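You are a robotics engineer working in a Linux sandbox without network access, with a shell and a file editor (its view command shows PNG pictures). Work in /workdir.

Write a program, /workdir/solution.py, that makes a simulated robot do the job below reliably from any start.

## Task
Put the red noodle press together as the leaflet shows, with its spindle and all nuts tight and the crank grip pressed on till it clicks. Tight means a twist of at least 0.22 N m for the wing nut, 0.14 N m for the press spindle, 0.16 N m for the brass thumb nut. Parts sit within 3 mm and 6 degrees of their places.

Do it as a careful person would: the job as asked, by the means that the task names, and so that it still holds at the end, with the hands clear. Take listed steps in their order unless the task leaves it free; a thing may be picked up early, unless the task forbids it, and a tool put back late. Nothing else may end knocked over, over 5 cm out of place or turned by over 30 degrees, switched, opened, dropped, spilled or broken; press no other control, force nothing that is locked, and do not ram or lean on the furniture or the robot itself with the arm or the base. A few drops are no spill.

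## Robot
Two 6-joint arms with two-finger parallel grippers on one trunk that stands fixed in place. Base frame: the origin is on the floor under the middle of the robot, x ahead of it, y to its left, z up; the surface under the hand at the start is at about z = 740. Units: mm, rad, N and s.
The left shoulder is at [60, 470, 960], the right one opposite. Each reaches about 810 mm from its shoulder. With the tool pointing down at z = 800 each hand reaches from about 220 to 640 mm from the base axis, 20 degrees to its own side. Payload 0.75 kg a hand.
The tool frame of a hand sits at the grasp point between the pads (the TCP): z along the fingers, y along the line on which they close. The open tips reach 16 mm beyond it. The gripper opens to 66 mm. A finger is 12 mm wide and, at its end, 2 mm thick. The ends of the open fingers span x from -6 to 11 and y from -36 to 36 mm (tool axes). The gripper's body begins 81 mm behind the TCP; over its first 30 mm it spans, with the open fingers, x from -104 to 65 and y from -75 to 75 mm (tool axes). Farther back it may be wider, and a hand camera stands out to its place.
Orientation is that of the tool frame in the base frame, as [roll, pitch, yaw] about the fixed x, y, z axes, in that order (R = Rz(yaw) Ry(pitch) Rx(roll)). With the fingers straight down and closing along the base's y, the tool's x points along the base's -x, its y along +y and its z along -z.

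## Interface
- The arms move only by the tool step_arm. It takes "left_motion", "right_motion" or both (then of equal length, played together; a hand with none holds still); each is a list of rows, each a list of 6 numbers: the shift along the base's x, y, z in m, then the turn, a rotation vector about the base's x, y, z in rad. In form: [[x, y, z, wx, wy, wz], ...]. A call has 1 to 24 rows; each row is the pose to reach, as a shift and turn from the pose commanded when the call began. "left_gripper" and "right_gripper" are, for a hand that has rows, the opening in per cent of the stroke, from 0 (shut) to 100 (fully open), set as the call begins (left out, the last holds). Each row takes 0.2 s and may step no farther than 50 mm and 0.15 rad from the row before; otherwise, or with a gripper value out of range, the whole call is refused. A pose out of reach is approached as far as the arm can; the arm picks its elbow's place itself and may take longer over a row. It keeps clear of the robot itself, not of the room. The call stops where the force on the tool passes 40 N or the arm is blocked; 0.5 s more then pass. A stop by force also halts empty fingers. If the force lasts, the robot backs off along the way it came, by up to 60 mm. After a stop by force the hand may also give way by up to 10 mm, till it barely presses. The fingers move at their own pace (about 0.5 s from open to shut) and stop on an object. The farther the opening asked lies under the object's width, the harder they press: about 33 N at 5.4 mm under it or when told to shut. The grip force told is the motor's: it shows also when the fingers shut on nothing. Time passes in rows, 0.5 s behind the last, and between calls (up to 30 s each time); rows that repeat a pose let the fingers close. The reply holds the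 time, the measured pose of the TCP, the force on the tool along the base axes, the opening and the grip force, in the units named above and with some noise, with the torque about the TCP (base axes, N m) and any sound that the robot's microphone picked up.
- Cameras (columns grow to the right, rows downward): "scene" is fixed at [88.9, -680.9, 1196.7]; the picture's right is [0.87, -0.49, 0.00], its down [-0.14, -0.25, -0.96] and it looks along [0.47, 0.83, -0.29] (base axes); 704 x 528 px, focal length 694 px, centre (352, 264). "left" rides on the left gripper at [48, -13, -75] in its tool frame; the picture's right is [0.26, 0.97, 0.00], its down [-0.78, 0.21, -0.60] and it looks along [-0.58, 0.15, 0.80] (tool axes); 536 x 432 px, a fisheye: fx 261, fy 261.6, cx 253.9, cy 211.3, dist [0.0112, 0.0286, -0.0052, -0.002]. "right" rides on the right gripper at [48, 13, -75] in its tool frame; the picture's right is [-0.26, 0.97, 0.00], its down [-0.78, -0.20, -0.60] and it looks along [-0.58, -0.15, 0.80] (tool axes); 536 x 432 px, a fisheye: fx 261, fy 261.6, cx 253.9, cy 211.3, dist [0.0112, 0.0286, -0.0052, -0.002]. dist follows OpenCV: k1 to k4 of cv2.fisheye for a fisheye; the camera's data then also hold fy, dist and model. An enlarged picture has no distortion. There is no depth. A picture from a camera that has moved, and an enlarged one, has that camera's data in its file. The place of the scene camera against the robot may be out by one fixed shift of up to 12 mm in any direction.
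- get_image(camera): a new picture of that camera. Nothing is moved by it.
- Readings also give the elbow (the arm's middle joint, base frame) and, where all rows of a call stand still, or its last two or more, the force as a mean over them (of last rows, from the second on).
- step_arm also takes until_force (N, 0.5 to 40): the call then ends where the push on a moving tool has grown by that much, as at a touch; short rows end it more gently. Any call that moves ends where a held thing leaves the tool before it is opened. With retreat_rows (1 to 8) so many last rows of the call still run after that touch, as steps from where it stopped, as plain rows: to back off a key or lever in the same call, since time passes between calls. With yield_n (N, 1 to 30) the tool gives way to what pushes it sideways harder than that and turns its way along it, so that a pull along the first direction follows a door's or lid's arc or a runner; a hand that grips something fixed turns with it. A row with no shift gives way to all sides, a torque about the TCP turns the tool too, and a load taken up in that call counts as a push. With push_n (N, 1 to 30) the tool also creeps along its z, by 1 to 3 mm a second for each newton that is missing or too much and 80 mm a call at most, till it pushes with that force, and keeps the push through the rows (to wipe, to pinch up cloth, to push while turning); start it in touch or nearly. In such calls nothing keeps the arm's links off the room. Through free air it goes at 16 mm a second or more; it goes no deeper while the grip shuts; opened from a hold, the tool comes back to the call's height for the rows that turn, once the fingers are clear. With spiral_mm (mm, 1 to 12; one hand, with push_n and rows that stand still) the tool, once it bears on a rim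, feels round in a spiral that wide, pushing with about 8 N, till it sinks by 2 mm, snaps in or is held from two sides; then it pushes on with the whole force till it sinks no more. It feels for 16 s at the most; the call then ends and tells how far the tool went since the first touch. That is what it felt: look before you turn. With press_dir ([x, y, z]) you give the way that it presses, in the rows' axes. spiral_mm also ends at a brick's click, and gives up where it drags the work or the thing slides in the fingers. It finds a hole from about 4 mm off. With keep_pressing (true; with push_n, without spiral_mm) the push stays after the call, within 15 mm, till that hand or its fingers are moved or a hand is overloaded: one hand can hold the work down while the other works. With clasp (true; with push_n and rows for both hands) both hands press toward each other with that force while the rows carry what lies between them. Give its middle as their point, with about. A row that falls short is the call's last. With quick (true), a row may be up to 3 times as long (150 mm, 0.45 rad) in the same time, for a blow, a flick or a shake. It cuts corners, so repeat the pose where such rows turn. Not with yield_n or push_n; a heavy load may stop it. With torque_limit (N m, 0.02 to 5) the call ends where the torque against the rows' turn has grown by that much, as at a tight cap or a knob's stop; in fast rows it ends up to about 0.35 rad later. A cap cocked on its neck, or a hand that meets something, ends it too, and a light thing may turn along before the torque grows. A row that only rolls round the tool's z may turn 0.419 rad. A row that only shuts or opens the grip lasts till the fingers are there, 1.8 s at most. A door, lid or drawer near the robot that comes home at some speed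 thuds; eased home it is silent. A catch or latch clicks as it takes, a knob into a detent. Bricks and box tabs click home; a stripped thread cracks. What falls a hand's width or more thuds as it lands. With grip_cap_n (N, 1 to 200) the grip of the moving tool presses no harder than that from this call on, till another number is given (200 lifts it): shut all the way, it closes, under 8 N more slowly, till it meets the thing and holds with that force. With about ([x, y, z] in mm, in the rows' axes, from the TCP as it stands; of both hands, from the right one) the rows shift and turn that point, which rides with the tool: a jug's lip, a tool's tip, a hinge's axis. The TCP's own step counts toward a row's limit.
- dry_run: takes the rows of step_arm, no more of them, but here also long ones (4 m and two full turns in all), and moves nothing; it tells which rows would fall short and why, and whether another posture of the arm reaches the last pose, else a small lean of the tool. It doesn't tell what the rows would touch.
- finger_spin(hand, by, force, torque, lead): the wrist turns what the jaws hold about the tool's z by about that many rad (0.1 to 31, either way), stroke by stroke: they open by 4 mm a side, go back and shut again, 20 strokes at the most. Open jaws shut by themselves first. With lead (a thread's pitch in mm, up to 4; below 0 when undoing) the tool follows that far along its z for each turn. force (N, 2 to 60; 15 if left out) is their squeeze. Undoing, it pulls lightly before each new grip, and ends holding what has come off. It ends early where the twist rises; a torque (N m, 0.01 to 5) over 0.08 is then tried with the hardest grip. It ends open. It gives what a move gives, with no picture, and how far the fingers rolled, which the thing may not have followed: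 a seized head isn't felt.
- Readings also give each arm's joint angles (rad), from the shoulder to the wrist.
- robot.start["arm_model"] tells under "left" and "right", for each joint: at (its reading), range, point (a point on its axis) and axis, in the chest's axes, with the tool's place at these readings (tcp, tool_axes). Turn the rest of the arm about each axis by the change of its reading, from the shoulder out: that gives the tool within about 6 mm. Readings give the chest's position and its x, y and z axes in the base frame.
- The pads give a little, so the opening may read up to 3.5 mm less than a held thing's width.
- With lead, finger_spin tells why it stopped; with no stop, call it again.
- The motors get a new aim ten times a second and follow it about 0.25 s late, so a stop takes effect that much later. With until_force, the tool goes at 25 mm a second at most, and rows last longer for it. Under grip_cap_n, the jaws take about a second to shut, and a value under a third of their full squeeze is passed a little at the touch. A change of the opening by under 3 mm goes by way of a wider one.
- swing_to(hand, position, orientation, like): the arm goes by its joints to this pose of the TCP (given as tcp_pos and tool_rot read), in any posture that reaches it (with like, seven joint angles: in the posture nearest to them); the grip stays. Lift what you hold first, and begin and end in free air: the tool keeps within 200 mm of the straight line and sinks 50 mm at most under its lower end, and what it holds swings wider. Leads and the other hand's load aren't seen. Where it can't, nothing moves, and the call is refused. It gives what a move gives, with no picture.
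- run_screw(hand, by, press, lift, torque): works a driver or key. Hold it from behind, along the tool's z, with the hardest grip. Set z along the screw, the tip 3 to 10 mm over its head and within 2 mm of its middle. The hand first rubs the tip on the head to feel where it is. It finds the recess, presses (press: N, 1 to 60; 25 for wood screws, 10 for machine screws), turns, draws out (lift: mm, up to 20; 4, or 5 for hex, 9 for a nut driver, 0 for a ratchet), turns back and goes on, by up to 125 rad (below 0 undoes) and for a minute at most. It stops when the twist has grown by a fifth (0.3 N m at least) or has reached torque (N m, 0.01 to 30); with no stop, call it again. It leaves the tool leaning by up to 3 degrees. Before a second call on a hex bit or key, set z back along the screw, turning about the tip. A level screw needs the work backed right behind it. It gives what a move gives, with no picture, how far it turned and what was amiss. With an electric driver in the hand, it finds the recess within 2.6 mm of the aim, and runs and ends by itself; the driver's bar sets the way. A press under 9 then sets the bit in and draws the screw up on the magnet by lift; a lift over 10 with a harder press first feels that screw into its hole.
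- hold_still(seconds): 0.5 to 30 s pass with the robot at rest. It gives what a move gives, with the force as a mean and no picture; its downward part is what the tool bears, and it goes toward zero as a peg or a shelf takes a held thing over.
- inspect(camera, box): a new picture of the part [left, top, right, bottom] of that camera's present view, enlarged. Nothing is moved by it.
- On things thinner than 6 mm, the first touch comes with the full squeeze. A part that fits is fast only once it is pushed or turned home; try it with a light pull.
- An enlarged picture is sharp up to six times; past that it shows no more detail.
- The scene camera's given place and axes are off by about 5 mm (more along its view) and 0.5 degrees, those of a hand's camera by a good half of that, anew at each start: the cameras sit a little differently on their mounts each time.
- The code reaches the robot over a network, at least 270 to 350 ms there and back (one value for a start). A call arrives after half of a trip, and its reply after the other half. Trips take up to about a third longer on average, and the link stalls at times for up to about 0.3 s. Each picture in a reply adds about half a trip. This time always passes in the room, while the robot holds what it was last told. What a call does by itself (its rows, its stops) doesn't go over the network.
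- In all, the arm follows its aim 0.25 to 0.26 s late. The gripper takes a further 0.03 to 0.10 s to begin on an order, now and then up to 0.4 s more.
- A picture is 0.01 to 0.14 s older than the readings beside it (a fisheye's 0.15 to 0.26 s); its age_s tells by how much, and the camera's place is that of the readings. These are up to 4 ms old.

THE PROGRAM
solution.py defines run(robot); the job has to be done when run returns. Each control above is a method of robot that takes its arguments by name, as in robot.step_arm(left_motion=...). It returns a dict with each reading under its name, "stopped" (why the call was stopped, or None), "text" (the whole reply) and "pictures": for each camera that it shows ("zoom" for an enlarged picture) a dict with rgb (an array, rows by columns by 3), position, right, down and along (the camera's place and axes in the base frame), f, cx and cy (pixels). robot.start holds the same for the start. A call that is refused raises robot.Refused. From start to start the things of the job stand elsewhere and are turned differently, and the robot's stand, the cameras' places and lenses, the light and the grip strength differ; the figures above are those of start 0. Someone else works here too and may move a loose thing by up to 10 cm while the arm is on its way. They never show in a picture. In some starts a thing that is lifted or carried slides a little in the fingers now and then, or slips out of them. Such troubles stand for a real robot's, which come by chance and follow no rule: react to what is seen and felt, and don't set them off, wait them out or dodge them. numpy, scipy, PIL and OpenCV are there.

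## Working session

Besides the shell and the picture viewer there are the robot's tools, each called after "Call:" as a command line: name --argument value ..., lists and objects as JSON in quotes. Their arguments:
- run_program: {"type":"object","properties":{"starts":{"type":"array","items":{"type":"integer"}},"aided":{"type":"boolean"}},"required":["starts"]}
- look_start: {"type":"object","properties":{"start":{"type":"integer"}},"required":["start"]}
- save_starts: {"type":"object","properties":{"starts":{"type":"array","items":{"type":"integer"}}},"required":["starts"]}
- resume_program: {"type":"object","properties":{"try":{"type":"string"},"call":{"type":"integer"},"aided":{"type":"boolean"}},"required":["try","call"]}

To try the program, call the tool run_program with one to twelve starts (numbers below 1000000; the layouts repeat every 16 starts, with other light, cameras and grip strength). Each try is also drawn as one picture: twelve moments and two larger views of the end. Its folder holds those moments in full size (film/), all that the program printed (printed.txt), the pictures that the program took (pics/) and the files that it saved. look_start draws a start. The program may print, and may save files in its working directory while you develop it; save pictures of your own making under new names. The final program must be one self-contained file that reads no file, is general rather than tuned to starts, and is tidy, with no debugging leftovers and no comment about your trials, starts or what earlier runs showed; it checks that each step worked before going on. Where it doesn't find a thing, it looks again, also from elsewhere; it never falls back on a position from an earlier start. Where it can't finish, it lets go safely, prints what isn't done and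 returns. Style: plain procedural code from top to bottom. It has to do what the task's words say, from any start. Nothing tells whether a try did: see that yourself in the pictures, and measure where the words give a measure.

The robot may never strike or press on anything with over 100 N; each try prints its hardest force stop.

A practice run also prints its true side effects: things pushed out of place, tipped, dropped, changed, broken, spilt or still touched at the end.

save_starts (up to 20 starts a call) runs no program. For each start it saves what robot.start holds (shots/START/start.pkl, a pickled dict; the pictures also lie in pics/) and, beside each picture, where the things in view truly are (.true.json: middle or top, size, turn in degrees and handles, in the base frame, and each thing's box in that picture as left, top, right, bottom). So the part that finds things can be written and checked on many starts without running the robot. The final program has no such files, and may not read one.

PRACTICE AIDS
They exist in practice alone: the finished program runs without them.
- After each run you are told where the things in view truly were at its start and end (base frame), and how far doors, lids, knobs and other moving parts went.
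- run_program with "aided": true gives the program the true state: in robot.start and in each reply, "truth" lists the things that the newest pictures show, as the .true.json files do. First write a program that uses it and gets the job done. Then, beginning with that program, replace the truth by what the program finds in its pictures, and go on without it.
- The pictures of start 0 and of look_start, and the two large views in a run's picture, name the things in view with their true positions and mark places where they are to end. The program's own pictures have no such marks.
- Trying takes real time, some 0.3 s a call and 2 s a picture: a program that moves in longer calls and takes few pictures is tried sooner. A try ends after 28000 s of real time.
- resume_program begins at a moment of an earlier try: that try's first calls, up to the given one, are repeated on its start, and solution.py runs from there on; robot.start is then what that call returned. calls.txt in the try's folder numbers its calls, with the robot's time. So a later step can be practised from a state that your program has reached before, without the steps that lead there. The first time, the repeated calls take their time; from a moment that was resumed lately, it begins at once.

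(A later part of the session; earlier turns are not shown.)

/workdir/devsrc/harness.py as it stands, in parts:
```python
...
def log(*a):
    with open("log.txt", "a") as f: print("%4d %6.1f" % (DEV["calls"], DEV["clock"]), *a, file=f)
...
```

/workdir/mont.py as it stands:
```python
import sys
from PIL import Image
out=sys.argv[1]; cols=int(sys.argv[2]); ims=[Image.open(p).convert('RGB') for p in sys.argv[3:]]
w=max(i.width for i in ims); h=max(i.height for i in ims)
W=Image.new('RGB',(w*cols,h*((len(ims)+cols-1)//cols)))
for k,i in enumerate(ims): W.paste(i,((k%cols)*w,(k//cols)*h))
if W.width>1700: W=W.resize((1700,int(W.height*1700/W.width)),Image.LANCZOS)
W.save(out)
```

Call:
run_program --starts '[96,97,98,99,100,101,102,103,104,107,109,111]'

```text
start 96: the program ran to its end; ended at 395 s after 183 calls; force stops 0; side effects: sp barrel is still touched; picture: runs/028_start96/film.png
truly, at the start (base frame, mm): blue catch sieve middle [325.0, 9.0, 748.0], turned -79.0 degrees; brass noodle die middle [335.0, 213.0, 754.0], turned -142.0 degrees; orange sealing ring middle [622.0, 34.0, 743.0], turned -49.0 degrees; steel dough barrel middle [520.0, 233.0, 777.0], turned -99.0 degrees; white piston middle [522.0, 313.0, 757.0], turned 45.0 degrees; red cross head middle [341.0, 312.0, 750.0], turned 2.0 degrees; black hand wheel middle [558.0, -96.0, 755.0], turned 12.0 degrees; wing nut middle [432.0, 132.0, 751.0], turned 20.0 degrees; wing nut middle [448.0, -55.0, 751.0], turned -21.0 degrees; press spindle middle [451.0, -118.0, 811.0], turned -90.0 degrees; brass thumb nut middle [410.0, 203.0, 750.0], turned 5.0 degrees; wooden crank grip middle [269.0, 251.0, 758.0], turned 124.0 degrees; green cracker tub middle [331.0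, -227.0, 774.0], turned -101.0 degrees; blue cracker tub middle [426.0, -227.0, 774.0], turned -83.0 degrees; red cracker tub middle [331.0, -315.0, 774.0], turned -110.0 degrees; yellow cracker tub middle [426.0, -315.0, 774.0], turned -92.0 degrees
truly, at the end (base frame, mm): blue catch sieve middle [485.0, 76.0, 756.0], turned -90.0 degrees; brass noodle die middle [512.0, 77.0, 820.0], turned 8.0 degrees; orange sealing ring middle [512.0, 78.0, 825.0], turned -93.0 degrees; steel dough barrel middle [421.0, 187.0, 786.0], turned -93.0 degrees; white piston middle [522.0, 313.0, 757.0], turned 45.0 degrees; red cross head middle [341.0, 312.0, 750.0], turned 2.0 degrees; black hand wheel middle [558.0, -96.0, 755.0], turned 12.0 degrees; wing nut middle [432.0, 132.0, 751.0], turned 20.0 degrees; wing nut middle [448.0, -55.0, 751.0], turned -21.0 degrees; press spindle middle [450.0, -119.0, 811.0], turned -91.0 degrees; brass thumb nut middle [417.0, 209.0, 752.0], turned -1.0 degrees; wooden crank grip middle [269.0, 251.0, 758.0], turned 124.0 degrees; brown carton left bottom flap middle [324.0, -460.0, 748.0], turned to 0.0 degrees (shut 90.0, open 0.0); brown carton front bottom flap middle [320.0, -495.0, 742.0], turned to 0.0 degrees (shut 90.0, open 0.0); red cracker tub middle [331.0, -315.0, 774.0], turned -110.0 degrees; brown carton left wall middle [406.0, -460.0, 748.0], turned to 2.0 degrees (shut 90.0, open 0.0)
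truly, parts that move: brown carton left bottom flap turns from 90 (shut) to 0 (open) degrees: 0 at the start, 0 to 0 on the way, 0 at the end; brown carton front bottom flap turns from 90 (shut) to 0 (open) degrees: 0 at the start, 0 to 0 on the way, 0 at the end; brown carton left wall turns from 90 (shut) to 0 (open) degrees: 2 at the start, 2 to 2 on the way, 2 at the end
^^^^^^^^^^^^^^^^^^^^^^^^^^^^^^^
RuntimeError: gave up: barrel: the barrel isn't seen in the fingers

start 97: the program ran to its end; ended at 2003 s after 880 calls; force stops 0; side effects: none; picture: runs/028_start97/film.png
truly, at the start (base frame, mm): blue catch sieve middle [335.0, -55.0, 749.0], turned -3.0 degrees; brass noodle die middle [425.0, 70.0, 754.0], turned 25.0 degrees; orange sealing ring middle [249.0, 127.0, 743.0], turned -136.0 degrees; steel dough barrel middle [550.0, 162.0, 777.0], turned 57.0 degrees; white piston middle [621.0, 53.0, 757.0], turned -17.0 degrees; red cross head middle [335.0, 204.0, 750.0], turned 1.0 degrees; black hand wheel middle [577.0, -208.0, 755.0], turned -122.0 degrees; wing nut middle [310.0, -156.0, 751.0], turned -51.0 degrees; wing nut middle [335.0, 51.0, 751.0], turned 131.0 degrees; press spindle middle [451.0, -218.0, 811.0], turned -90.0 degrees; brass thumb nut middle [409.0, -108.0, 750.0], turned 55.0 degrees; wooden crank grip middle [624.0, 136.0, 758.0], turned 84.0 degrees; green cracker tub middle [331.0, -327.0, 774.0], turned -101.0 degrees; blue cracker tub middle [426.0, -327.0, 774.0], turned -83.0 degrees; red cracker tub middle [331.0, -415.0, 774.0], turned -110.0 degrees; yellow cracker tub middle [426.0, -415.0, 774.0], turned -92.0 degrees
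truly, at the end (base frame, mm): blue catch sieve middle [485.0, -22.0, 756.0], turned -90.0 degrees; brass noodle die middle [512.0, -23.0, 820.0], turned -96.0 degrees; orange sealing ring middle [512.0, -24.0, 825.0], turned 104.0 degrees; steel dough barrel middle [512.0, -23.0, 866.0], turned 37.0 degrees; white piston middle [513.0, -23.0, 901.0], turned 32.0 degrees; red cross head middle [511.0, -24.0, 950.0], turned 90.0 degrees; black hand wheel middle [511.0, -23.0, 1033.0], turned -49.0 degrees; wing nut middle [511.0, -81.0, 967.0], turned -140.0 degrees; wing nut middle [511.0, 35.0, 967.0], turned 125.0 degrees; press spindle middle [511.0, -24.0, 987.0], turned -140.0 degrees; brass thumb nut middle [511.0, -24.0, 1050.0], turned 177.0 degrees; wooden crank grip middle [537.0, -54.0, 1047.0], turned -177.0 degrees; red cracker tub middle [331.0, -415.0, 774.0], turned -110.0 degrees; green cracker tub middle [331.0, -327.0, 774.0], turned -101.0 degrees; yellow cracker tub middle [426.0, -415.0, 774.0], turned -92.0 degrees; brown carton left bottom flap middle [324.0, -560.0, 748.0], turned to 0.0 degrees (shut 90.0, open 0.0)
truly, parts that move: brown carton left bottom flap turns from 90 (shut) to 0 (open) degrees: 0 at the start, 0 to 0 on the way, 0 at the end
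The noodle press is put together.

start 98: the program ran to its end; ended at 880 s after 386 calls; force stops 0; side effects: none; picture: runs/028_start98/film.png
truly, at the start (base frame, mm): blue catch sieve middle [359.0, -6.0, 748.0], turned -80.0 degrees; brass noodle die middle [313.0, 192.0, 754.0], turned -10.0 degrees; orange sealing ring middle [383.0, 97.0, 743.0], turned 42.0 degrees; steel dough barrel middle [602.0, 260.0, 777.0], turned -154.0 degrees; white piston middle [453.0, 250.0, 757.0], turned -32.0 degrees; red cross head middle [329.0, 283.0, 750.0], turned -2.0 degrees; black hand wheel middle [541.0, -111.0, 755.0], turned 162.0 degrees; wing nut middle [318.0, -130.0, 751.0], turned 100.0 degrees; wing nut middle [642.0, 40.0, 751.0], turned 51.0 degrees; press spindle middle [451.0, -118.0, 811.0], turned -90.0 degrees; brass thumb nut middle [593.0, 186.0, 750.0], turned -60.0 degrees; wooden crank grip middle [457.0, -48.0, 758.0], turned 103.0 degrees; green cracker tub middle [331.0, -227.0, 774.0], turned -101.0 degrees; blue cracker tub middle [426.0, -227.0, 774.0], turned -83.0 degrees; red cracker tub middle [331.0, -315.0, 774.0], turned -110.0 degrees; yellow cracker tub middle [426.0, -315.0, 774.0], turned -92.0 degrees
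truly, at the end (base frame, mm): blue catch sieve middle [485.0, 76.0, 756.0], turned -90.0 degrees; brass noodle die middle [512.0, 77.0, 820.0], turned -73.0 degrees; orange sealing ring middle [512.0, 76.0, 825.0], turned 0.0 degrees; steel dough barrel middle [512.0, 77.0, 866.0], turned -166.0 degrees; white piston middle [512.0, 77.0, 901.0], turned -133.0 degrees; red cross head middle [512.0, 76.0, 950.0], turned -90.0 degrees; black hand wheel middle [540.0, -118.0, 755.0], turned 160.0 degrees; wing nut middle [318.0, -130.0, 751.0], turned 100.0 degrees; wing nut middle [642.0, 40.0, 751.0], turned 51.0 degrees; press spindle middle [527.0, -49.0, 752.0], turned 62.0 degrees; brass thumb nut middle [332.0, 7.0, 750.0], turned -29.0 degrees; wooden crank grip middle [457.0, -48.0, 758.0], turned 103.0 degrees; press leaflet middle [782.0, 69.0, 873.0], turned -91.0 degrees; brown carton left bottom flap middle [324.0, -460.0, 748.0], turned to 0.0 degrees (shut 90.0, open 0.0); brown carton front bottom flap middle [320.0, -495.0, 742.0], turned to 0.0 degrees (shut 90.0, open 0.0); red cracker tub middle [331.0, -315.0, 774.0], turned -110.0 degrees
truly, parts that move: brown carton left bottom flap turns from 90 (shut) to 0 (open) degrees: 0 at the start, 0 to 0 on the way, 0 at the end; brown carton front bottom flap turns from 90 (shut) to 0 (open) degrees: 0 at the start, 0 to 0 on the way, 0 at the end; brown carton left wall turns from 90 (shut) to 0 (open) degrees: 2 at the start, 2 to 2 on the way, 2 at the end
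^^^^^^^^^^^^^^^^^^^^^
RuntimeError: gave up: wing nut 1: no grip can bring the wing nut to its seat

start 99: the program ran to its end; ended at 1270 s after 551 calls; force stops 0; side effects: none; picture: runs/028_start99/film.png
truly, at the start (base frame, mm): blue catch sieve middle [322.0, 3.0, 748.0], turned 99.0 degrees; brass noodle die middle [308.0, 105.0, 754.0], turned -147.0 degrees; orange sealing ring middle [442.0, 127.0, 743.0], turned -91.0 degrees; steel dough barrel middle [348.0, -140.0, 777.0], turned 115.0 degrees; white piston middle [621.0, 18.0, 757.0], turned -139.0 degrees; red cross head middle [568.0, 155.0, 750.0], turned -153.0 degrees; black hand wheel middle [596.0, -220.0, 755.0], turned -89.0 degrees; wing nut middle [633.0, -71.0, 751.0], turned -170.0 degrees; wing nut middle [322.0, -200.0, 751.0], turned -180.0 degrees; press spindle middle [451.0, -218.0, 811.0], turned -90.0 degrees; brass thumb nut middle [432.0, 25.0, 750.0], turned 90.0 degrees; wooden crank grip middle [421.0, -117.0, 758.0], turned 154.0 degrees; green cracker tub middle [331.0, -327.0, 774.0], turned -101.0 degrees; blue cracker tub middle [426.0, -327.0, 774.0], turned -83.0 degrees; red cracker tub middle [331.0, -415.0, 774.0], turned -110.0 degrees; yellow cracker tub middle [426.0, -415.0, 774.0], turned -92.0 degrees
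truly, at the end (base frame, mm): blue catch sieve middle [452.0, -23.0, 756.0], turned -91.0 degrees; brass noodle die middle [308.0, 105.0, 754.0], turned -147.0 degrees; orange sealing ring middle [442.0, 127.0, 743.0], turned -91.0 degrees; steel dough barrel middle [348.0, -140.0, 777.0], turned 115.0 degrees; white piston middle [621.0, 18.0, 757.0], turned -139.0 degrees; red cross head middle [568.0, 155.0, 750.0], turned -153.0 degrees; black hand wheel middle [596.0, -220.0, 755.0], turned -89.0 degrees; wing nut middle [633.0, -71.0, 751.0], turned -170.0 degrees; wing nut middle [322.0, -200.0, 751.0], turned -180.0 degrees; press spindle middle [451.0, -218.0, 811.0], turned -90.0 degrees; brass thumb nut middle [434.0, 30.0, 750.0], turned 94.0 degrees; wooden crank grip middle [421.0, -117.0, 758.0], turned 154.0 degrees; blue cracker tub middle [426.0, -327.0, 774.0], turned -83.0 degrees; green cracker tub middle [331.0, -327.0, 774.0], turned -101.0 degrees; purple cracker tub middle [521.0, -327.0, 774.0], turned -65.0 degrees; press leaflet middle [773.0, -114.0, 873.0], turned -92.0 degrees
truly, parts that move: brown carton left bottom flap turns from 90 (shut) to 0 (open) degrees: 0 at the start, 0 to 0 on the way, 0 at the end
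^^^^^^^^^^^^^^^^^^^^^^^^^^^
RuntimeError: gave up: sieve: the sieve was no longer where it had been

start 100: the program ran to its end; ended at 2006 s after 936 calls; force stops 0; side effects: none; picture: runs/028_start100/film.png
truly, at the start (base frame, mm): blue catch sieve middle [305.0, 82.0, 748.0], turned 17.0 degrees; brass noodle die middle [642.0, 143.0, 754.0], turned 156.0 degrees; orange sealing ring middle [410.0, 54.0, 743.0], turned 30.0 degrees; steel dough barrel middle [587.0, 230.0, 777.0], turned 95.0 degrees; white piston middle [493.0, 176.0, 757.0], turned 33.0 degrees; red cross head middle [455.0, 259.0, 750.0], turned 7.0 degrees; black hand wheel middle [613.0, -159.0, 755.0], turned 117.0 degrees; wing nut middle [375.0, -127.0, 751.0], turned -96.0 degrees; wing nut middle [488.0, -94.0, 751.0], turned -84.0 degrees; press spindle middle [501.0, -168.0, 811.0], turned -90.0 degrees; brass thumb nut middle [423.0, -54.0, 750.0], turned 53.0 degrees; wooden crank grip middle [399.0, -195.0, 758.0], turned -68.0 degrees; green cracker tub middle [381.0, -277.0, 774.0], turned -101.0 degrees; blue cracker tub middle [476.0, -277.0, 774.0], turned -83.0 degrees; red cracker tub middle [381.0, -365.0, 774.0], turned -110.0 degrees; yellow cracker tub middle [476.0, -365.0, 774.0], turned -92.0 degrees
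truly, at the end (base frame, mm): blue catch sieve middle [535.0, 26.0, 756.0], turned -90.0 degrees; brass noodle die middle [562.0, 27.0, 820.0], turned -163.0 degrees; orange sealing ring middle [562.0, 28.0, 825.0], turned 1.0 degrees; steel dough barrel middle [562.0, 28.0, 866.0], turned 56.0 degrees; white piston middle [562.0, 28.0, 901.0], turned -26.0 degrees; red cross head middle [561.0, 28.0, 950.0], turned -89.0 degrees; black hand wheel middle [561.0, 28.0, 1033.0], turned 145.0 degrees; wing nut middle [561.0, -31.0, 967.0], turned -5.0 degrees; wing nut middle [561.0, 85.0, 967.0], turned -41.0 degrees; press spindle middle [561.0, 28.0, 987.0], turned -127.0 degrees; brass thumb nut middle [561.0, 28.0, 1050.0], turned 48.0 degrees; wooden crank grip middle [528.0, 51.0, 1047.0], turned 36.0 degrees; red cracker tub middle [381.0, -365.0, 774.0], turned -110.0 degrees; brown carton left bottom flap middle [374.0, -510.0, 748.0], turned to 0.0 degrees (shut 90.0, open 0.0); brown carton front bottom flap middle [370.0, -545.0, 742.0], turned to 0.0 degrees (shut 90.0, open 0.0); green cracker tub middle [381.0, -277.0, 774.0], turned -101.0 degrees
truly, parts that move: brown carton left bottom flap turns from 90 (shut) to 0 (open) degrees: 0 at the start, 0 to 0 on the way, 0 at the end; brown carton front bottom flap turns from 90 (shut) to 0 (open) degrees: 0 at the start, 0 to 0 on the way, 0 at the end
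The noodle press is put together.

start 101: the program ran to its end; ended at 2233 s after 913 calls; force stops 0; side effects: sp barrel on the floor; picture: runs/028_start101/film.png
truly, at the start (base frame, mm): blue catch sieve middle [343.0, 90.0, 748.0], turned -16.0 degrees; brass noodle die middle [318.0, 219.0, 754.0], turned 157.0 degrees; orange sealing ring middle [640.0, 144.0, 743.0], turned -172.0 degrees; steel dough barrel middle [490.0, 242.0, 777.0], turned 75.0 degrees; white piston middle [395.0, 201.0, 757.0], turned -179.0 degrees; red cross head middle [350.0, 305.0, 750.0], turned 1.0 degrees; black hand wheel middle [622.0, -61.0, 755.0], turned 30.0 degrees; wing nut middle [361.0, -31.0, 751.0], turned 151.0 degrees; wing nut middle [439.0, 95.0, 751.0], turned 160.0 degrees; press spindle middle [451.0, -118.0, 811.0], turned -90.0 degrees; brass thumb nut middle [633.0, 78.0, 750.0], turned -107.0 degrees; wooden crank grip middle [450.0, -56.0, 758.0], turned 18.0 degrees; green cracker tub middle [331.0, -227.0, 774.0], turned -101.0 degrees; blue cracker tub middle [426.0, -227.0, 774.0], turned -83.0 degrees; red cracker tub middle [331.0, -315.0, 774.0], turned -110.0 degrees; yellow cracker tub middle [426.0, -315.0, 774.0], turned -92.0 degrees
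truly, at the end (base frame, mm): blue catch sieve middle [485.0, 76.0, 756.0], turned -90.0 degrees; brass noodle die middle [512.0, 77.0, 820.0], turned 87.0 degrees; orange sealing ring middle [512.0, 77.0, 825.0], turned -111.0 degrees; steel dough barrel middle [237.0, 621.0, 26.0], turned 128.0 degrees; white piston middle [395.0, 201.0, 757.0], turned -179.0 degrees; red cross head middle [350.0, 305.0, 750.0], turned 1.0 degrees; black hand wheel middle [622.0, -61.0, 755.0], turned 30.0 degrees; wing nut middle [361.0, -31.0, 751.0], turned 151.0 degrees; wing nut middle [274.0, -75.0, 751.0], turned 79.0 degrees; press spindle middle [451.0, -118.0, 811.0], turned -90.0 degrees; brass thumb nut middle [633.0, 78.0, 750.0], turned -107.0 degrees; wooden crank grip middle [450.0, -56.0, 758.0], turned 18.0 degrees; green cracker tub middle [331.0, -227.0, 774.0], turned -101.0 degrees; blue cracker tub middle [426.0, -227.0, 774.0], turned -83.0 degrees; red cracker tub middle [331.0, -315.0, 774.0], turned -110.0 degrees; yellow cracker tub middle [426.0, -315.0, 774.0], turned -92.0 degrees
truly, parts that move: brown carton left bottom flap turns from 90 (shut) to 0 (open) degrees: 0 at the start, 0 to 0 on the way, 0 at the end; brown carton front bottom flap turns from 90 (shut) to 0 (open) degrees: 0 at the start, 0 to 0 on the way, 0 at the end; brown carton left wall turns from 90 (shut) to 0 (open) degrees: 2 at the start, 2 to 2 on the way, 2 at the end
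^^^^^^^^^^^^^^^^^^^^^^^^^^^^^^^^^^^^^^^^^^^^^
RuntimeError: gave up: barrel: the barrel isn't found

start 102: the program ran to its end; ended at 2229 s after 1028 calls; force stops 1, the hardest at 41 N; side effects: none; picture: runs/028_start102/film.png
truly, at the start (base frame, mm): blue catch sieve middle [347.0, 53.0, 749.0], turned -19.0 degrees; brass noodle die middle [336.0, 192.0, 754.0], turned -89.0 degrees; orange sealing ring middle [334.0, 310.0, 743.0], turned -149.0 degrees; steel dough barrel middle [423.0, 231.0, 777.0], turned 47.0 degrees; white piston middle [601.0, 194.0, 757.0], turned 89.0 degrees; red cross head middle [259.0, 272.0, 750.0], turned 87.0 degrees; black hand wheel middle [592.0, -104.0, 755.0], turned 163.0 degrees; wing nut middle [311.0, -148.0, 751.0], turned -58.0 degrees; wing nut middle [430.0, -38.0, 751.0], turned 108.0 degrees; press spindle middle [451.0, -118.0, 811.0], turned -90.0 degrees; brass thumb nut middle [311.0, -61.0, 750.0], turned -41.0 degrees; wooden crank grip middle [605.0, 19.0, 758.0], turned -7.0 degrees; green cracker tub middle [331.0, -227.0, 774.0], turned -101.0 degrees; blue cracker tub middle [426.0, -227.0, 774.0], turned -83.0 degrees; red cracker tub middle [331.0, -315.0, 774.0], turned -110.0 degrees; yellow cracker tub middle [426.0, -315.0, 774.0], turned -92.0 degrees
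truly, at the end (base frame, mm): blue catch sieve middle [485.0, 75.0, 756.0], turned -90.0 degrees; brass noodle die middle [512.0, 76.0, 820.0], turned -148.0 degrees; orange sealing ring middle [512.0, 77.0, 825.0], turned 174.0 degrees; steel dough barrel middle [512.0, 77.0, 866.0], turned -173.0 degrees; white piston middle [512.0, 77.0, 901.0], turned 79.0 degrees; red cross head middle [511.0, 76.0, 950.0], turned -90.0 degrees; black hand wheel middle [512.0, 76.0, 1033.0], turned -136.0 degrees; wing nut middle [511.0, 135.0, 967.0], turned -52.0 degrees; wing nut middle [511.0, 19.0, 967.0], turned 128.0 degrees; press spindle middle [511.0, 76.0, 987.0], turned -50.0 degrees; brass thumb nut middle [511.0, 76.0, 1050.0], turned 87.0 degrees; wooden crank grip middle [482.0, 48.0, 1047.0], turned 63.0 degrees; brown carton left bottom flap middle [324.0, -460.0, 748.0], turned to 0.0 degrees (shut 90.0, open 0.0); brown carton front bottom flap middle [320.0, -495.0, 742.0], turned to 0.0 degrees (shut 90.0, open 0.0); red cracker tub middle [331.0, -315.0, 774.0], turned -110.0 degrees; brown carton left wall middle [406.0, -460.0, 748.0], turned to 2.0 degrees (shut 90.0, open 0.0)
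truly, parts that move: brown carton left bottom flap turns from 90 (shut) to 0 (open) degrees: 0 at the start, 0 to 0 on the way, 0 at the end; brown carton front bottom flap turns from 90 (shut) to 0 (open) degrees: 0 at the start, 0 to 0 on the way, 0 at the end; brown carton left wall turns from 90 (shut) to 0 (open) degrees: 2 at the start, 2 to 2 on the way, 2 at the end
The noodle press is put together.

start 103: the program ran to its end; ended at 1348 s after 666 calls; force stops 0; side effects: none; picture: runs/028_start103/film.png
truly, at the start (base frame, mm): blue catch sieve middle [308.0, 15.0, 748.0], turned 15.0 degrees; brass noodle die middle [412.0, -33.0, 754.0], turned -111.0 degrees; orange sealing ring middle [455.0, 210.0, 743.0], turned -80.0 degrees; steel dough barrel middle [587.0, 229.0, 777.0], turned 49.0 degrees; white piston middle [466.0, 295.0, 757.0], turned -134.0 degrees; red cross head middle [306.0, 257.0, 750.0], turned 122.0 degrees; black hand wheel middle [544.0, -118.0, 755.0], turned 68.0 degrees; wing nut middle [377.0, -129.0, 751.0], turned -79.0 degrees; wing nut middle [397.0, 121.0, 751.0], turned -48.0 degrees; press spindle middle [451.0, -118.0, 811.0], turned -90.0 degrees; brass thumb nut middle [611.0, 68.0, 750.0], turned 41.0 degrees; wooden crank grip middle [306.0, 161.0, 758.0], turned -85.0 degrees; green cracker tub middle [331.0, -227.0, 774.0], turned -101.0 degrees; blue cracker tub middle [426.0, -227.0, 774.0], turned -83.0 degrees; red cracker tub middle [331.0, -315.0, 774.0], turned -110.0 degrees; yellow cracker tub middle [426.0, -315.0, 774.0], turned -92.0 degrees
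truly, at the end (base frame, mm): blue catch sieve middle [485.0, 76.0, 756.0], turned -90.0 degrees; brass noodle die middle [509.0, 77.0, 824.0], turned -100.0 degrees; orange sealing ring middle [455.0, 210.0, 743.0], turned -80.0 degrees; steel dough barrel middle [587.0, 229.0, 777.0], turned 49.0 degrees; white piston middle [466.0, 295.0, 757.0], turned -134.0 degrees; red cross head middle [306.0, 257.0, 750.0], turned 122.0 degrees; black hand wheel middle [544.0, -118.0, 755.0], turned 68.0 degrees; wing nut middle [377.0, -129.0, 751.0], turned -79.0 degrees; wing nut middle [397.0, 121.0, 751.0], turned -48.0 degrees; press spindle middle [451.0, -118.0, 811.0], turned -90.0 degrees; brass thumb nut middle [611.0, 68.0, 750.0], turned 41.0 degrees; wooden crank grip middle [306.0, 161.0, 758.0], turned -85.0 degrees; green cracker tub middle [331.0, -227.0, 774.0], turned -101.0 degrees; blue cracker tub middle [426.0, -227.0, 774.0], turned -83.0 degrees; red cracker tub middle [331.0, -315.0, 774.0], turned -110.0 degrees; yellow cracker tub middle [426.0, -315.0, 774.0], turned -92.0 degrees
truly, parts that move: brown carton left bottom flap turns from 90 (shut) to 0 (open) degrees: 0 at the start, 0 to 0 on the way, 0 at the end; brown carton front bottom flap turns from 90 (shut) to 0 (open) degrees: 0 at the start, 0 to 0 on the way, 0 at the end; brown carton left wall turns from 90 (shut) to 0 (open) degrees: 2 at the start, 2 to 2 on the way, 2 at the end
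^^^^^^^^^^^^^^^^^^^^^^^^^^^^^^^^^^^^^^^^
RuntimeError: gave up: die: the die isn't seen in its seat

start 104: the program ran to its end; ended at 217 s after 103 calls; force stops 1, the hardest at 40 N; side effects: sp ring is still touched; picture: runs/028_start104/film.png
truly, at the start (base frame, mm): blue catch sieve middle [303.0, 156.0, 749.0], turned 9.0 degrees; brass noodle die middle [308.0, 284.0, 754.0], turned 88.0 degrees; orange sealing ring middle [402.0, 171.0, 743.0], turned -64.0 degrees; steel dough barrel middle [597.0, 312.0, 777.0], turned -160.0 degrees; white piston middle [619.0, 423.0, 757.0], turned 126.0 degrees; red cross head middle [359.0, 362.0, 750.0], turned -12.0 degrees; black hand wheel middle [591.0, -20.0, 755.0], turned -172.0 degrees; wing nut middle [596.0, 165.0, 751.0], turned -99.0 degrees; wing nut middle [385.0, 261.0, 751.0], turned -132.0 degrees; press spindle middle [451.0, -18.0, 811.0], turned -90.0 degrees; brass thumb nut middle [370.0, 26.0, 750.0], turned -54.0 degrees; wooden crank grip middle [380.0, -34.0, 758.0], turned 65.0 degrees; green cracker tub middle [331.0, -127.0, 774.0], turned -101.0 degrees; blue cracker tub middle [426.0, -127.0, 774.0], turned -83.0 degrees; red cracker tub middle [331.0, -215.0, 774.0], turned -110.0 degrees; yellow cracker tub middle [426.0, -215.0, 774.0], turned -92.0 degrees
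truly, at the end (base frame, mm): blue catch sieve middle [405.0, 177.0, 751.0], turned -109.0 degrees; brass noodle die middle [511.0, 176.0, 820.0], turned 8.0 degrees; orange sealing ring middle [321.0, -16.0, 771.0], turned -42.0 degrees; steel dough barrel middle [597.0, 312.0, 777.0], turned -160.0 degrees; white piston middle [619.0, 423.0, 757.0], turned 126.0 degrees; red cross head middle [359.0, 362.0, 750.0], turned -12.0 degrees; black hand wheel middle [591.0, -20.0, 755.0], turned -172.0 degrees; wing nut middle [596.0, 165.0, 751.0], turned -99.0 degrees; wing nut middle [385.0, 261.0, 751.0], turned -132.0 degrees; press spindle middle [451.0, -18.0, 811.0], turned -90.0 degrees; brass thumb nut middle [370.0, 26.0, 750.0], turned -54.0 degrees; wooden crank grip middle [380.0, -34.0, 758.0], turned 65.0 degrees; green cracker tub middle [331.0, -127.0, 774.0], turned -101.0 degrees; blue cracker tub middle [426.0, -127.0, 774.0], turned -83.0 degrees; red cracker tub middle [331.0, -215.0, 774.0], turned -110.0 degrees; yellow cracker tub middle [426.0, -215.0, 774.0], turned -92.0 degrees
truly, parts that move: brown carton back bottom flap turns from 90 (shut) to 0 (open) degrees: 0 at the start, 0 to 0 on the way, 0 at the end; brown carton front bottom flap turns from 90 (shut) to 0 (open) degrees: 0 at the start, 0 to 0 on the way, 0 at the end; brown carton left bottom flap turns from 90 (shut) to 0 (open) degrees: 0 at the start, 0 to 0 on the way, 0 at the end; brown carton back wall turns from 90 (shut) to 0 (open) degrees: 178 at the start, 178 to 178 on the way, 178 at the end
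^^^^^^^^^^^^^^^^^^^^^^^^^^^^^^^^^^^
RuntimeError: gave up: ring: the ring isn't seen in the fingers

start 107: the program ran to its end; ended at 1967 s after 867 calls; force stops 0; side effects: none; picture: runs/028_start107/film.png
truly, at the start (base frame, mm): blue catch sieve middle [324.0, -4.0, 748.0], turned -173.0 degrees; brass noodle die middle [284.0, 147.0, 754.0], turned -98.0 degrees; orange sealing ring middle [376.0, 175.0, 743.0], turned -63.0 degrees; steel dough barrel middle [612.0, 273.0, 777.0], turned 130.0 degrees; white piston middle [628.0, 143.0, 757.0], turned 167.0 degrees; red cross head middle [344.0, 292.0, 750.0], turned 3.0 degrees; black hand wheel middle [548.0, -103.0, 755.0], turned -62.0 degrees; wing nut middle [286.0, -140.0, 751.0], turned -116.0 degrees; wing nut middle [380.0, 101.0, 751.0], turned -149.0 degrees; press spindle middle [451.0, -118.0, 811.0], turned -90.0 degrees; brass thumb nut middle [620.0, 5.0, 750.0], turned 140.0 degrees; wooden crank grip middle [415.0, 29.0, 758.0], turned 177.0 degrees; green cracker tub middle [331.0, -227.0, 774.0], turned -101.0 degrees; blue cracker tub middle [426.0, -227.0, 774.0], turned -83.0 degrees; red cracker tub middle [331.0, -315.0, 774.0], turned -110.0 degrees; yellow cracker tub middle [426.0, -315.0, 774.0], turned -92.0 degrees
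truly, at the end (base frame, mm): blue catch sieve middle [485.0, 76.0, 756.0], turned -90.0 degrees; brass noodle die middle [511.0, 78.0, 820.0], turned -137.0 degrees; orange sealing ring middle [511.0, 78.0, 825.0], turned -135.0 degrees; steel dough barrel middle [511.0, 78.0, 866.0], turned 100.0 degrees; white piston middle [511.0, 78.0, 901.0], turned -133.0 degrees; red cross head middle [510.0, 77.0, 950.0], turned 90.0 degrees; black hand wheel middle [510.0, 77.0, 1033.0], turned 37.0 degrees; wing nut middle [511.0, 135.0, 967.0], turned -54.0 degrees; wing nut middle [511.0, 19.0, 967.0], turned 141.0 degrees; press spindle middle [510.0, 77.0, 987.0], turned -52.0 degrees; brass thumb nut middle [510.0, 77.0, 1050.0], turned -126.0 degrees; wooden crank grip middle [542.0, 102.0, 1047.0], turned 84.0 degrees; brown carton left bottom flap middle [324.0, -460.0, 748.0], turned to 0.0 degrees (shut 90.0, open 0.0); brown carton front bottom flap middle [320.0, -495.0, 742.0], turned to 0.0 degrees (shut 90.0, open 0.0); red cracker tub middle [331.0, -315.0, 774.0], turned -110.0 degrees; brown carton left wall middle [406.0, -460.0, 748.0], turned to 2.0 degrees (shut 90.0, open 0.0)
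truly, parts that move: brown carton left bottom flap turns from 90 (shut) to 0 (open) degrees: 0 at the start, 0 to 0 on the way, 0 at the end; brown carton front bottom flap turns from 90 (shut) to 0 (open) degrees: 0 at the start, 0 to 0 on the way, 0 at the end; brown carton left wall turns from 90 (shut) to 0 (open) degrees: 2 at the start, 2 to 2 on the way, 2 at the end
The noodle press is put together.

start 109: the program ran to its end; ended at 1832 s after 838 calls; force stops 0; side effects: none; picture: runs/028_start109/film.png
truly, at the start (base frame, mm): blue catch sieve middle [306.0, 75.0, 748.0], turned -137.0 degrees; brass noodle die middle [311.0, 215.0, 754.0], turned -70.0 degrees; orange sealing ring middle [422.0, 181.0, 743.0], turned 98.0 degrees; steel dough barrel middle [513.0, 221.0, 777.0], turned -16.0 degrees; white piston middle [622.0, 108.0, 757.0], turned 156.0 degrees; red cross head middle [368.0, 285.0, 750.0], turned -2.0 degrees; black hand wheel middle [584.0, -94.0, 755.0], turned -108.0 degrees; wing nut middle [371.0, -121.0, 751.0], turned 68.0 degrees; wing nut middle [408.0, 71.0, 751.0], turned -96.0 degrees; press spindle middle [451.0, -118.0, 811.0], turned -90.0 degrees; brass thumb nut middle [281.0, -32.0, 750.0], turned -24.0 degrees; wooden crank grip middle [565.0, 304.0, 758.0], turned 45.0 degrees; green cracker tub middle [331.0, -227.0, 774.0], turned -101.0 degrees; blue cracker tub middle [426.0, -227.0, 774.0], turned -83.0 degrees; red cracker tub middle [331.0, -315.0, 774.0], turned -110.0 degrees; yellow cracker tub middle [426.0, -315.0, 774.0], turned -92.0 degrees
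truly, at the end (base frame, mm): blue catch sieve middle [485.0, 75.0, 756.0], turned -90.0 degrees; brass noodle die middle [511.0, 77.0, 820.0], turned -121.0 degrees; orange sealing ring middle [511.0, 77.0, 825.0], turned 68.0 degrees; steel dough barrel middle [512.0, 77.0, 866.0], turned -27.0 degrees; white piston middle [512.0, 78.0, 901.0], turned -134.0 degrees; red cross head middle [512.0, 77.0, 950.0], turned 90.0 degrees; black hand wheel middle [512.0, 78.0, 1033.0], turned -62.0 degrees; wing nut middle [511.0, 19.0, 967.0], turned 132.0 degrees; wing nut middle [511.0, 135.0, 967.0], turned 156.0 degrees; press spindle middle [512.0, 77.0, 987.0], turned -61.0 degrees; brass thumb nut middle [512.0, 77.0, 1050.0], turned 114.0 degrees; wooden crank grip middle [531.0, 42.0, 1047.0], turned -56.0 degrees; brown carton left bottom flap middle [324.0, -460.0, 748.0], turned to 0.0 degrees (shut 90.0, open 0.0); brown carton front bottom flap middle [320.0, -495.0, 742.0], turned to 0.0 degrees (shut 90.0, open 0.0); red cracker tub middle [331.0, -315.0, 774.0], turned -110.0 degrees; brown carton left wall middle [406.0, -460.0, 748.0], turned to 2.0 degrees (shut 90.0, open 0.0)
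truly, parts that move: brown carton left bottom flap turns from 90 (shut) to 0 (open) degrees: 0 at the start, 0 to 0 on the way, 0 at the end; brown carton front bottom flap turns from 90 (shut) to 0 (open) degrees: 0 at the start, 0 to 0 on the way, 0 at the end; brown carton left wall turns from 90 (shut) to 0 (open) degrees: 2 at the start, 2 to 2 on the way, 2 at the end
The noodle press is put together.

start 111: the program ran to its end; ended at 2486 s after 937 calls; force stops 0; side effects: none; picture: runs/028_start111/film.png
truly, at the start (base frame, mm): blue catch sieve middle [389.0, 189.0, 748.0], turned -94.0 degrees; brass noodle die middle [350.0, 383.0, 754.0], turned 54.0 degrees; orange sealing ring middle [567.0, 395.0, 743.0], turned -163.0 degrees; steel dough barrel middle [621.0, 177.0, 777.0], turned 7.0 degrees; white piston middle [466.0, 340.0, 757.0], turned -42.0 degrees; red cross head middle [635.0, 305.0, 750.0], turned 89.0 degrees; black hand wheel middle [583.0, 44.0, 755.0], turned 147.0 degrees; wing nut middle [313.0, 79.0, 751.0], turned 80.0 degrees; wing nut middle [560.0, -47.0, 751.0], turned 164.0 degrees; press spindle middle [451.0, -18.0, 811.0], turned -90.0 degrees; brass thumb nut middle [411.0, 111.0, 750.0], turned -172.0 degrees; wooden crank grip middle [286.0, 166.0, 758.0], turned -164.0 degrees; green cracker tub middle [331.0, -127.0, 774.0], turned -101.0 degrees; blue cracker tub middle [426.0, -127.0, 774.0], turned -83.0 degrees; red cracker tub middle [331.0, -215.0, 774.0], turned -110.0 degrees; yellow cracker tub middle [426.0, -215.0, 774.0], turned -92.0 degrees
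truly, at the end (base frame, mm): blue catch sieve middle [485.0, 176.0, 756.0], turned -90.0 degrees; brass noodle die middle [512.0, 177.0, 820.0], turned -46.0 degrees; orange sealing ring middle [512.0, 177.0, 825.0], turned 147.0 degrees; steel dough barrel middle [512.0, 177.0, 866.0], turned -160.0 degrees; white piston middle [513.0, 177.0, 901.0], turned 28.0 degrees; red cross head middle [512.0, 176.0, 950.0], turned 90.0 degrees; black hand wheel middle [512.0, 176.0, 1033.0], turned 96.0 degrees; wing nut middle [511.0, 235.0, 967.0], turned 140.0 degrees; wing nut middle [511.0, 119.0, 967.0], turned 149.0 degrees; press spindle middle [512.0, 176.0, 987.0], turned -80.0 degrees; brass thumb nut middle [512.0, 176.0, 1050.0], turned 158.0 degrees; wooden crank grip middle [508.0, 216.0, 1047.0], turned -37.0 degrees; brown carton back bottom flap middle [320.0, -545.0, 751.0], turned to 0.0 degrees (shut 90.0, open 0.0); brown carton front bottom flap middle [320.0, -395.0, 742.0], turned to 0.0 degrees (shut 90.0, open 0.0); brown carton left bottom flap middle [324.0, -360.0, 748.0], turned to 0.0 degrees (shut 90.0, open 0.0); brown carton back wall middle [406.0, -545.0, 751.0], turned to 178.0 degrees (shut 90.0, open 0.0)
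truly, parts that move: brown carton back bottom flap turns from 90 (shut) to 0 (open) degrees: 0 at the start, 0 to 0 on the way, 0 at the end; brown carton front bottom flap turns from 90 (shut) to 0 (open) degrees: 0 at the start, 0 to 0 on the way, 0 at the end; brown carton left bottom flap turns from 90 (shut) to 0 (open) degrees: 0 at the start, 0 to 0 on the way, 0 at the end; brown carton back wall turns from 90 (shut) to 0 (open) degrees: 178 at the start, 178 to 178 on the way, 178 at the end; brown carton left wall turns from 90 (shut) to 0 (open) degrees: 2 at the start, 2 to 2 on the way, 2 at the end
The noodle press is put together.
```

```bash
cd /workdir; cat > ev.sh <<'E'
#!/bin/bash
# ev.sh RUN_start lo hi : main events
grep -v "fit in\|examine\|settle\|lower\|set_grip\|turn \|sight_on_thread\|feel_round\|look_closer\|== saved\|stroke_ranges" runs/$1/log.txt | grep "^ *[0-9][0-9]* *[0-9.][0-9.]* " | awk -v lo=$2 -v hi=$3 '$1>=lo && $1<=hi' | sed 's/\.[0-9] / /; s/ \[0.0, 0.0, -\?[0-9.]*\]//g; s/\.[0-9]\([],]\)/\1/g; s/, /,/g' | cut -c1-${4:-130}
E
chmod +x ev.sh; ./ev.sh 028_start104 50 200; ./ev.sh 028_start99 48 175
```

```text
  58  134   sight_seated sieve True [1,-1,0] lean 0.4 yaw 0.0 
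  58  134 TAKE die cost 2.4 left z[0,0,-0] at [312,285,740] to [515,177,806] True
  77  169   sight_seated die True [0,-0,0] lean 0.1 yaw -80.0 
  77  169 TAKE ring cost 2.2 left z[0,0,-0] at [406,172,740] to [515,177,822] True
  88  189 STOPPED stopped in row 11 (left hand): the force on the tool passed its limit at 40 N (the readings are from after the s
  88  189 PRINT ring: the left hand was stopped: stopped in row 11 (left hand): the force on the tool passed its limit at 40 N (th
  90  191 PRINT ring: the ring isn't seen in the fingers
  93  199 PRINT ring: the ring isn't seen in the fingers
  95  202 PRINT ring: the ring isn't seen in the fingers
  97  206 PRINT ring: the ring isn't seen in the fingers
  99  209 PRINT ring: the ring isn't seen in the fingers
 101  212 PRINT ring: the ring isn't seen in the fingers
 103  216 PRINT ring: the ring isn't seen in the fingers
 103  216 Traceback (most recent call last):
  52  131 STOPPED stopped in row 3 (right hand): the arm was blocked; the commanded pose is now the measured one
  52  131 PRINT sieve: the right hand was stopped: stopped in row 3 (right hand): the arm was blocked; the commanded pose is now t
  65  150   sight_seated sieve False [6,1,-0] lean 0.0 yaw -0.3 
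  65  150 PRINT sieve: the sieve isn't seen in its seat
  67  154   sight_seated sieve False [6,1,-0] lean 0.0 yaw -0.3 
  70  165   sight_seated sieve False [6,1,-0] lean 0.0 yaw -0.3 
 149  343   find_again sieve None
 149  343 TAKE sieve cost 1.4 right z[0,-0,-0] at [516,-23,748] [0,-0,-0] to [510,-24,748] True
 151  354 PRINT sieve: the sieve was no longer where it had been
 154  364   sight_seated sieve False [6,1,-0] lean 0.0 yaw -0.3 
```

```bash
cd /workdir; awk '$1>=46 && $1<=65' runs/028_start99/log.txt | grep -v "{" | cut -c1-150; awk '$1>=78 && $1<=90' runs/028_start104/log.txt | cut -c1-120; ls runs/028_start99/fits | awk -F_ '$1>=50 && $1<=70' | tr '\n' ' '; ls runs/028_start104/fits | awk -F_ '$1>=78 && $1<=91'| tr '\n' ' '
```

```text
  50  128.2   settle miss 9.40/0.7 F[-19.7, -0.3, 5.5]
  52  131.1 STOPPED stopped in row 3 (right hand): the arm was blocked; the commanded pose is now the measured one
  52  131.1 PRINT sieve: the right hand was stopped: stopped in row 3 (right hand): the arm was blocked; the commanded pose is now the measured one
  55  134.3     fit in sight_load 0.35 [0.3, 0.4, 0.1] [0.1, -0.6, -0.7] sd [0.5, 0.1, 0.5]
  55  134.3     fit in sight_load 0.36 [-1.2, 0.4, -3.0] [0.2, 11.1, -0.8] sd [0.8, 0.1, 0.7]
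  55  134.3     fit in sight_load 0.32 [-0.9, -0.5, 3.9] [-0.2, -4.0, -0.8] sd [0.8, 0.2, 0.7]
  55  134.3     fit in sight_load 0.33 [-0.2, 0.3, -0.6] [-0.3, 2.5, -0.9] sd [1.2, 0.2, 1.3]
  55  134.3     fit in sight_load 0.37 [-1.1, 0.1, -2.3] [-0.2, -3.0, -0.5] sd [1.3, 0.3, 1.6]
  55  134.3     fit in sight_press 0.71 [1.1, 0.8, 0.7] [-0.0, -0.1, 0.0] sd [1.7, 0.4, 0.6]
  59  141.4   settle miss 0.72/0.7 F[-2.5, -5.8, 2.0]
  61  144.7   settle miss 0.64/0.9 F[-4.5, -6.5, 3.1]
  63  148.2   set_grip 22.6 -> 23.0
  65  150.7     fit in sight_press 0.42 [-0.1, 0.8, 1.2] [0.1, 0.0, -0.0] sd [0.2, 0.1, 0.2]
  65  150.7     fit in sight_seated 0.38 [-0.6, -1.6, -5.6] [-0.1, 0.1, -0.6] sd [0.7, 0.2, 0.5]
  65  150.7     fit in sight_seated 0.38 [-0.6, -1.3, -2.0] [0.0, -0.2, -0.6] sd [0.6, 0.2, 0.4]
  65  150.7     fit in sight_seated 0.38 [-21.1, -0.8, -0.2] [-0.3, -0.9, -0.5] sd [0.4, 0.1, 0.3]
  65  150.7   sight_seated sieve False [6.1, 1.1, -0.0] lean 0.0 yaw -0.3 
  65  150.7 PRINT sieve: the sieve isn't seen in its seat
  79  174.5     fit in sight_part 0.63 [0.5, 2.5, 0.7] [0.0, -0.0, 0.0] sd [0.1, 0.2, 0.1]
  85  182.8   settle miss 1.06/0.9 F[-0.5, 0.8, -2.1]
  86  184.5   set_grip 0 -> 52.8
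  88  189.3 STOPPED stopped in row 11 (left hand): the force on the tool passed its limit at 40 N (the readings are from
  88  189.3 PRINT ring: the left hand was stopped: stopped in row 11 (left hand): the force on the tool passed its limit
  90  191.9     fit in sight_load 0.23 [0.4, 0.4, 1.0] [-0.0, 0.6, -0.0] sd [0.3, 0.1, 0.2]
  90  191.9     fit in sight_load 0.24 [-0.1, -0.3, -4.4] [-0.5, -15.1, -0.0] sd [0.2, 0.1, 0.2]
  90  191.9     fit in sight_load 0.32 [-1.8, 0.1, -7.7] [-0.0, 4.1, -0.0] sd [0.2, 0.1, 0.2]
  90  191.9     fit in sight_load 0.32 [-0.7, 0.2, 2.0] [0.2, 4.0, -0.0] sd [0.2, 0.1, 0.2]
  90  191.9     fit in sight_load 0.25 [2.5, -0.3, 3.5] [-0.3, -9.7, 0.0] sd [0.4, 0.3, 0.3]
  90  191.9 PRINT ring: the ring isn't seen in the fingers
0055_018.jpg 0055_019.jpg 0055_020.jpg 0055_021.jpg 0055_022.jpg 0055_023.jpg 0065_024.jpg 0065_025.jpg 0065_026.jpg 0065_027.jpg 0067_028.jpg 0067_029.jpg 0067_030.jpg 0067_031.jpg 0070_032.jpg 0070_033.jpg 0070_034.jpg 0070_035.jpg 0079_026.jpg 0090_027.jpg 0090_028.jpg 0090_029.jpg 0090_030.jpg 0090_031.jpg 
```

```bash
cd /workdir; awk '$1>=38 && $1<=50' runs/028_start99/log.txt | grep -v "{" | cut -c1-170 | tail -8; python3 mont.py /tmp/a.png 4 runs/028_start99/fits/0055_018.jpg runs/028_start99/fits/0067_031.jpg runs/028_start104/fits/0079_026.jpg runs/028_start104/fits/0090_027.jpg
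```

```text
  38  101.5   settle miss 1.65/0.9 F[-1.0, -0.6, 1.5]
  39  102.8   set_grip 0 -> 12.9
  44  117.8     fit in sight_load 0.34 [-0.0, 0.4, -0.1] [-0.1, -2.5, -0.4] sd [0.4, 0.1, 0.5]
  44  117.8     fit in sight_load 0.49 [0.7, 0.4, -9.7] [-0.3, 8.9, 0.3] sd [0.3, 0.1, 0.5]
  44  117.8     fit in sight_load 0.68 [3.1, 0.1, -1.8] [-0.2, 10.9, -0.2] sd [0.3, 0.1, 0.5]
  44  117.8     fit in sight_press 0.75 [1.0, 0.8, 1.1] [-0.0, 0.0, 0.0] sd [1.6, 0.4, 0.6]
  50  128.2   settle miss 9.40/0.7 F[-19.7, -0.3, 5.5]
```

View /tmp/a.png

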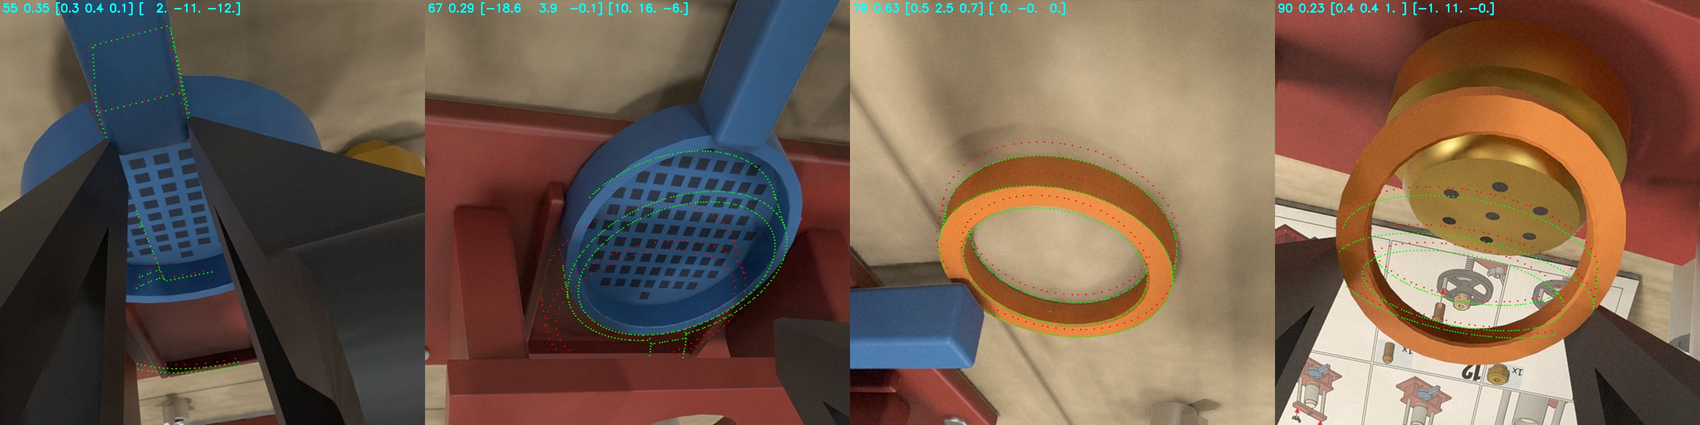

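```bash
cd /workdir; ./ev.sh 028_start103 48 330 120 | head -22; echo; ./ev.sh 028_start96 100 200 120 | head -12; echo; ./ev.sh 028_start98 200 400 120 | tail -14 | head -8
```

```text
  72  173   find_again sieve [320,50,740]
  72  173 TAKE sieve cost 1.7 left z[0,0,-1] at [320,50,740] to [515,74,748] True
  94  214   sight_seated sieve True [0,-1,-0] lean 0.9 yaw 0.1 
  94  214 TAKE die cost 2.3 left z[0,-0,-0] at [415,-33,740] to [515,74,806] True
 114  246 STOPPED stopped in row 5 (left hand): the held thing left the tool; the commanded pose is now the measured one
 114  246 PRINT die: the left hand was stopped: stopped in row 5 (left hand): the held thing left the tool; the commande
 116  249   sight_seated die False [1,0,0] lean 0.8 yaw 9.8 
 119  259   sight_seated die False [1,0,0] lean 0.8 yaw 9.8 
 191  398   find_again die None
 192  398   sight_seated die False [1,0,0] lean 0.8 yaw 9.8 
 192  398 PRINT die: the die isn't seen in its seat
 194  404   sight_seated die False [1,0,0] lean 0.8 yaw 9.8 
 197  414   sight_seated die False [1,0,0] lean 0.8 yaw 9.8 
 270  558   find_again die None
 271  558   sight_seated die False [1,0,0] lean 0.8 yaw 9.8 
 271  558 PRINT die: the die isn't seen in its seat
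 273  564   sight_seated die False [1,0,0] lean 0.8 yaw 9.8 
 276  573   sight_seated die False [1,0,0] lean 0.8 yaw 9.8 

 102  238   follow ring shift [4,-47,0] now [621,-45,740] cost 1.3
 111  254   follow ring shift [9,-13,0] now [627,-56,740] cost 1.2
 127  283 TAKE ring cost 6.1 right z[0,0,-0] at [627,-56,740] to [388,6,740] False
 144  322 TAKE ring cost 2.1 left z[0,0,-0] at [389,6,740] to [509,75,822] True
 164  359   sight_seated ring True [1,0,0] lean 0.2 yaw 169.9 
 164  359 TAKE barrel cost 1.8 left z[0,0,-0] at [518,232,740] to [509,75,828] True
 174  380 FORCED DROP barrel [395,196,786] [-4,30,-0]
 176  384 PRINT barrel: forced slip
 177  384 PRINT barrel: the barrel isn't seen in the fingers
 178  384 PRINT barrel: the barrel isn't seen in the fingers
 179  384 PRINT barrel: the barrel isn't seen in the fingers
 180  384 PRINT barrel: the barrel isn't seen in the fingers

 235  493 PRINT wing nut 1: no grip can bring the wing nut to its seat
 261  559   find_again wing nut 1 [645,31,740]
 261  559 PRINT wing nut 1: no grip can bring the wing nut to its seat
 286  630   find_again wing nut 1 [645,31,740]
 286  630 PRINT wing nut 1: no grip can bring the wing nut to its seat
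 311  691   find_again wing nut 1 [645,31,740]
 311  691 PRINT wing nut 1: no grip can bring the wing nut to its seat
 336  754   find_again wing nut 1 [644,31,740]
```

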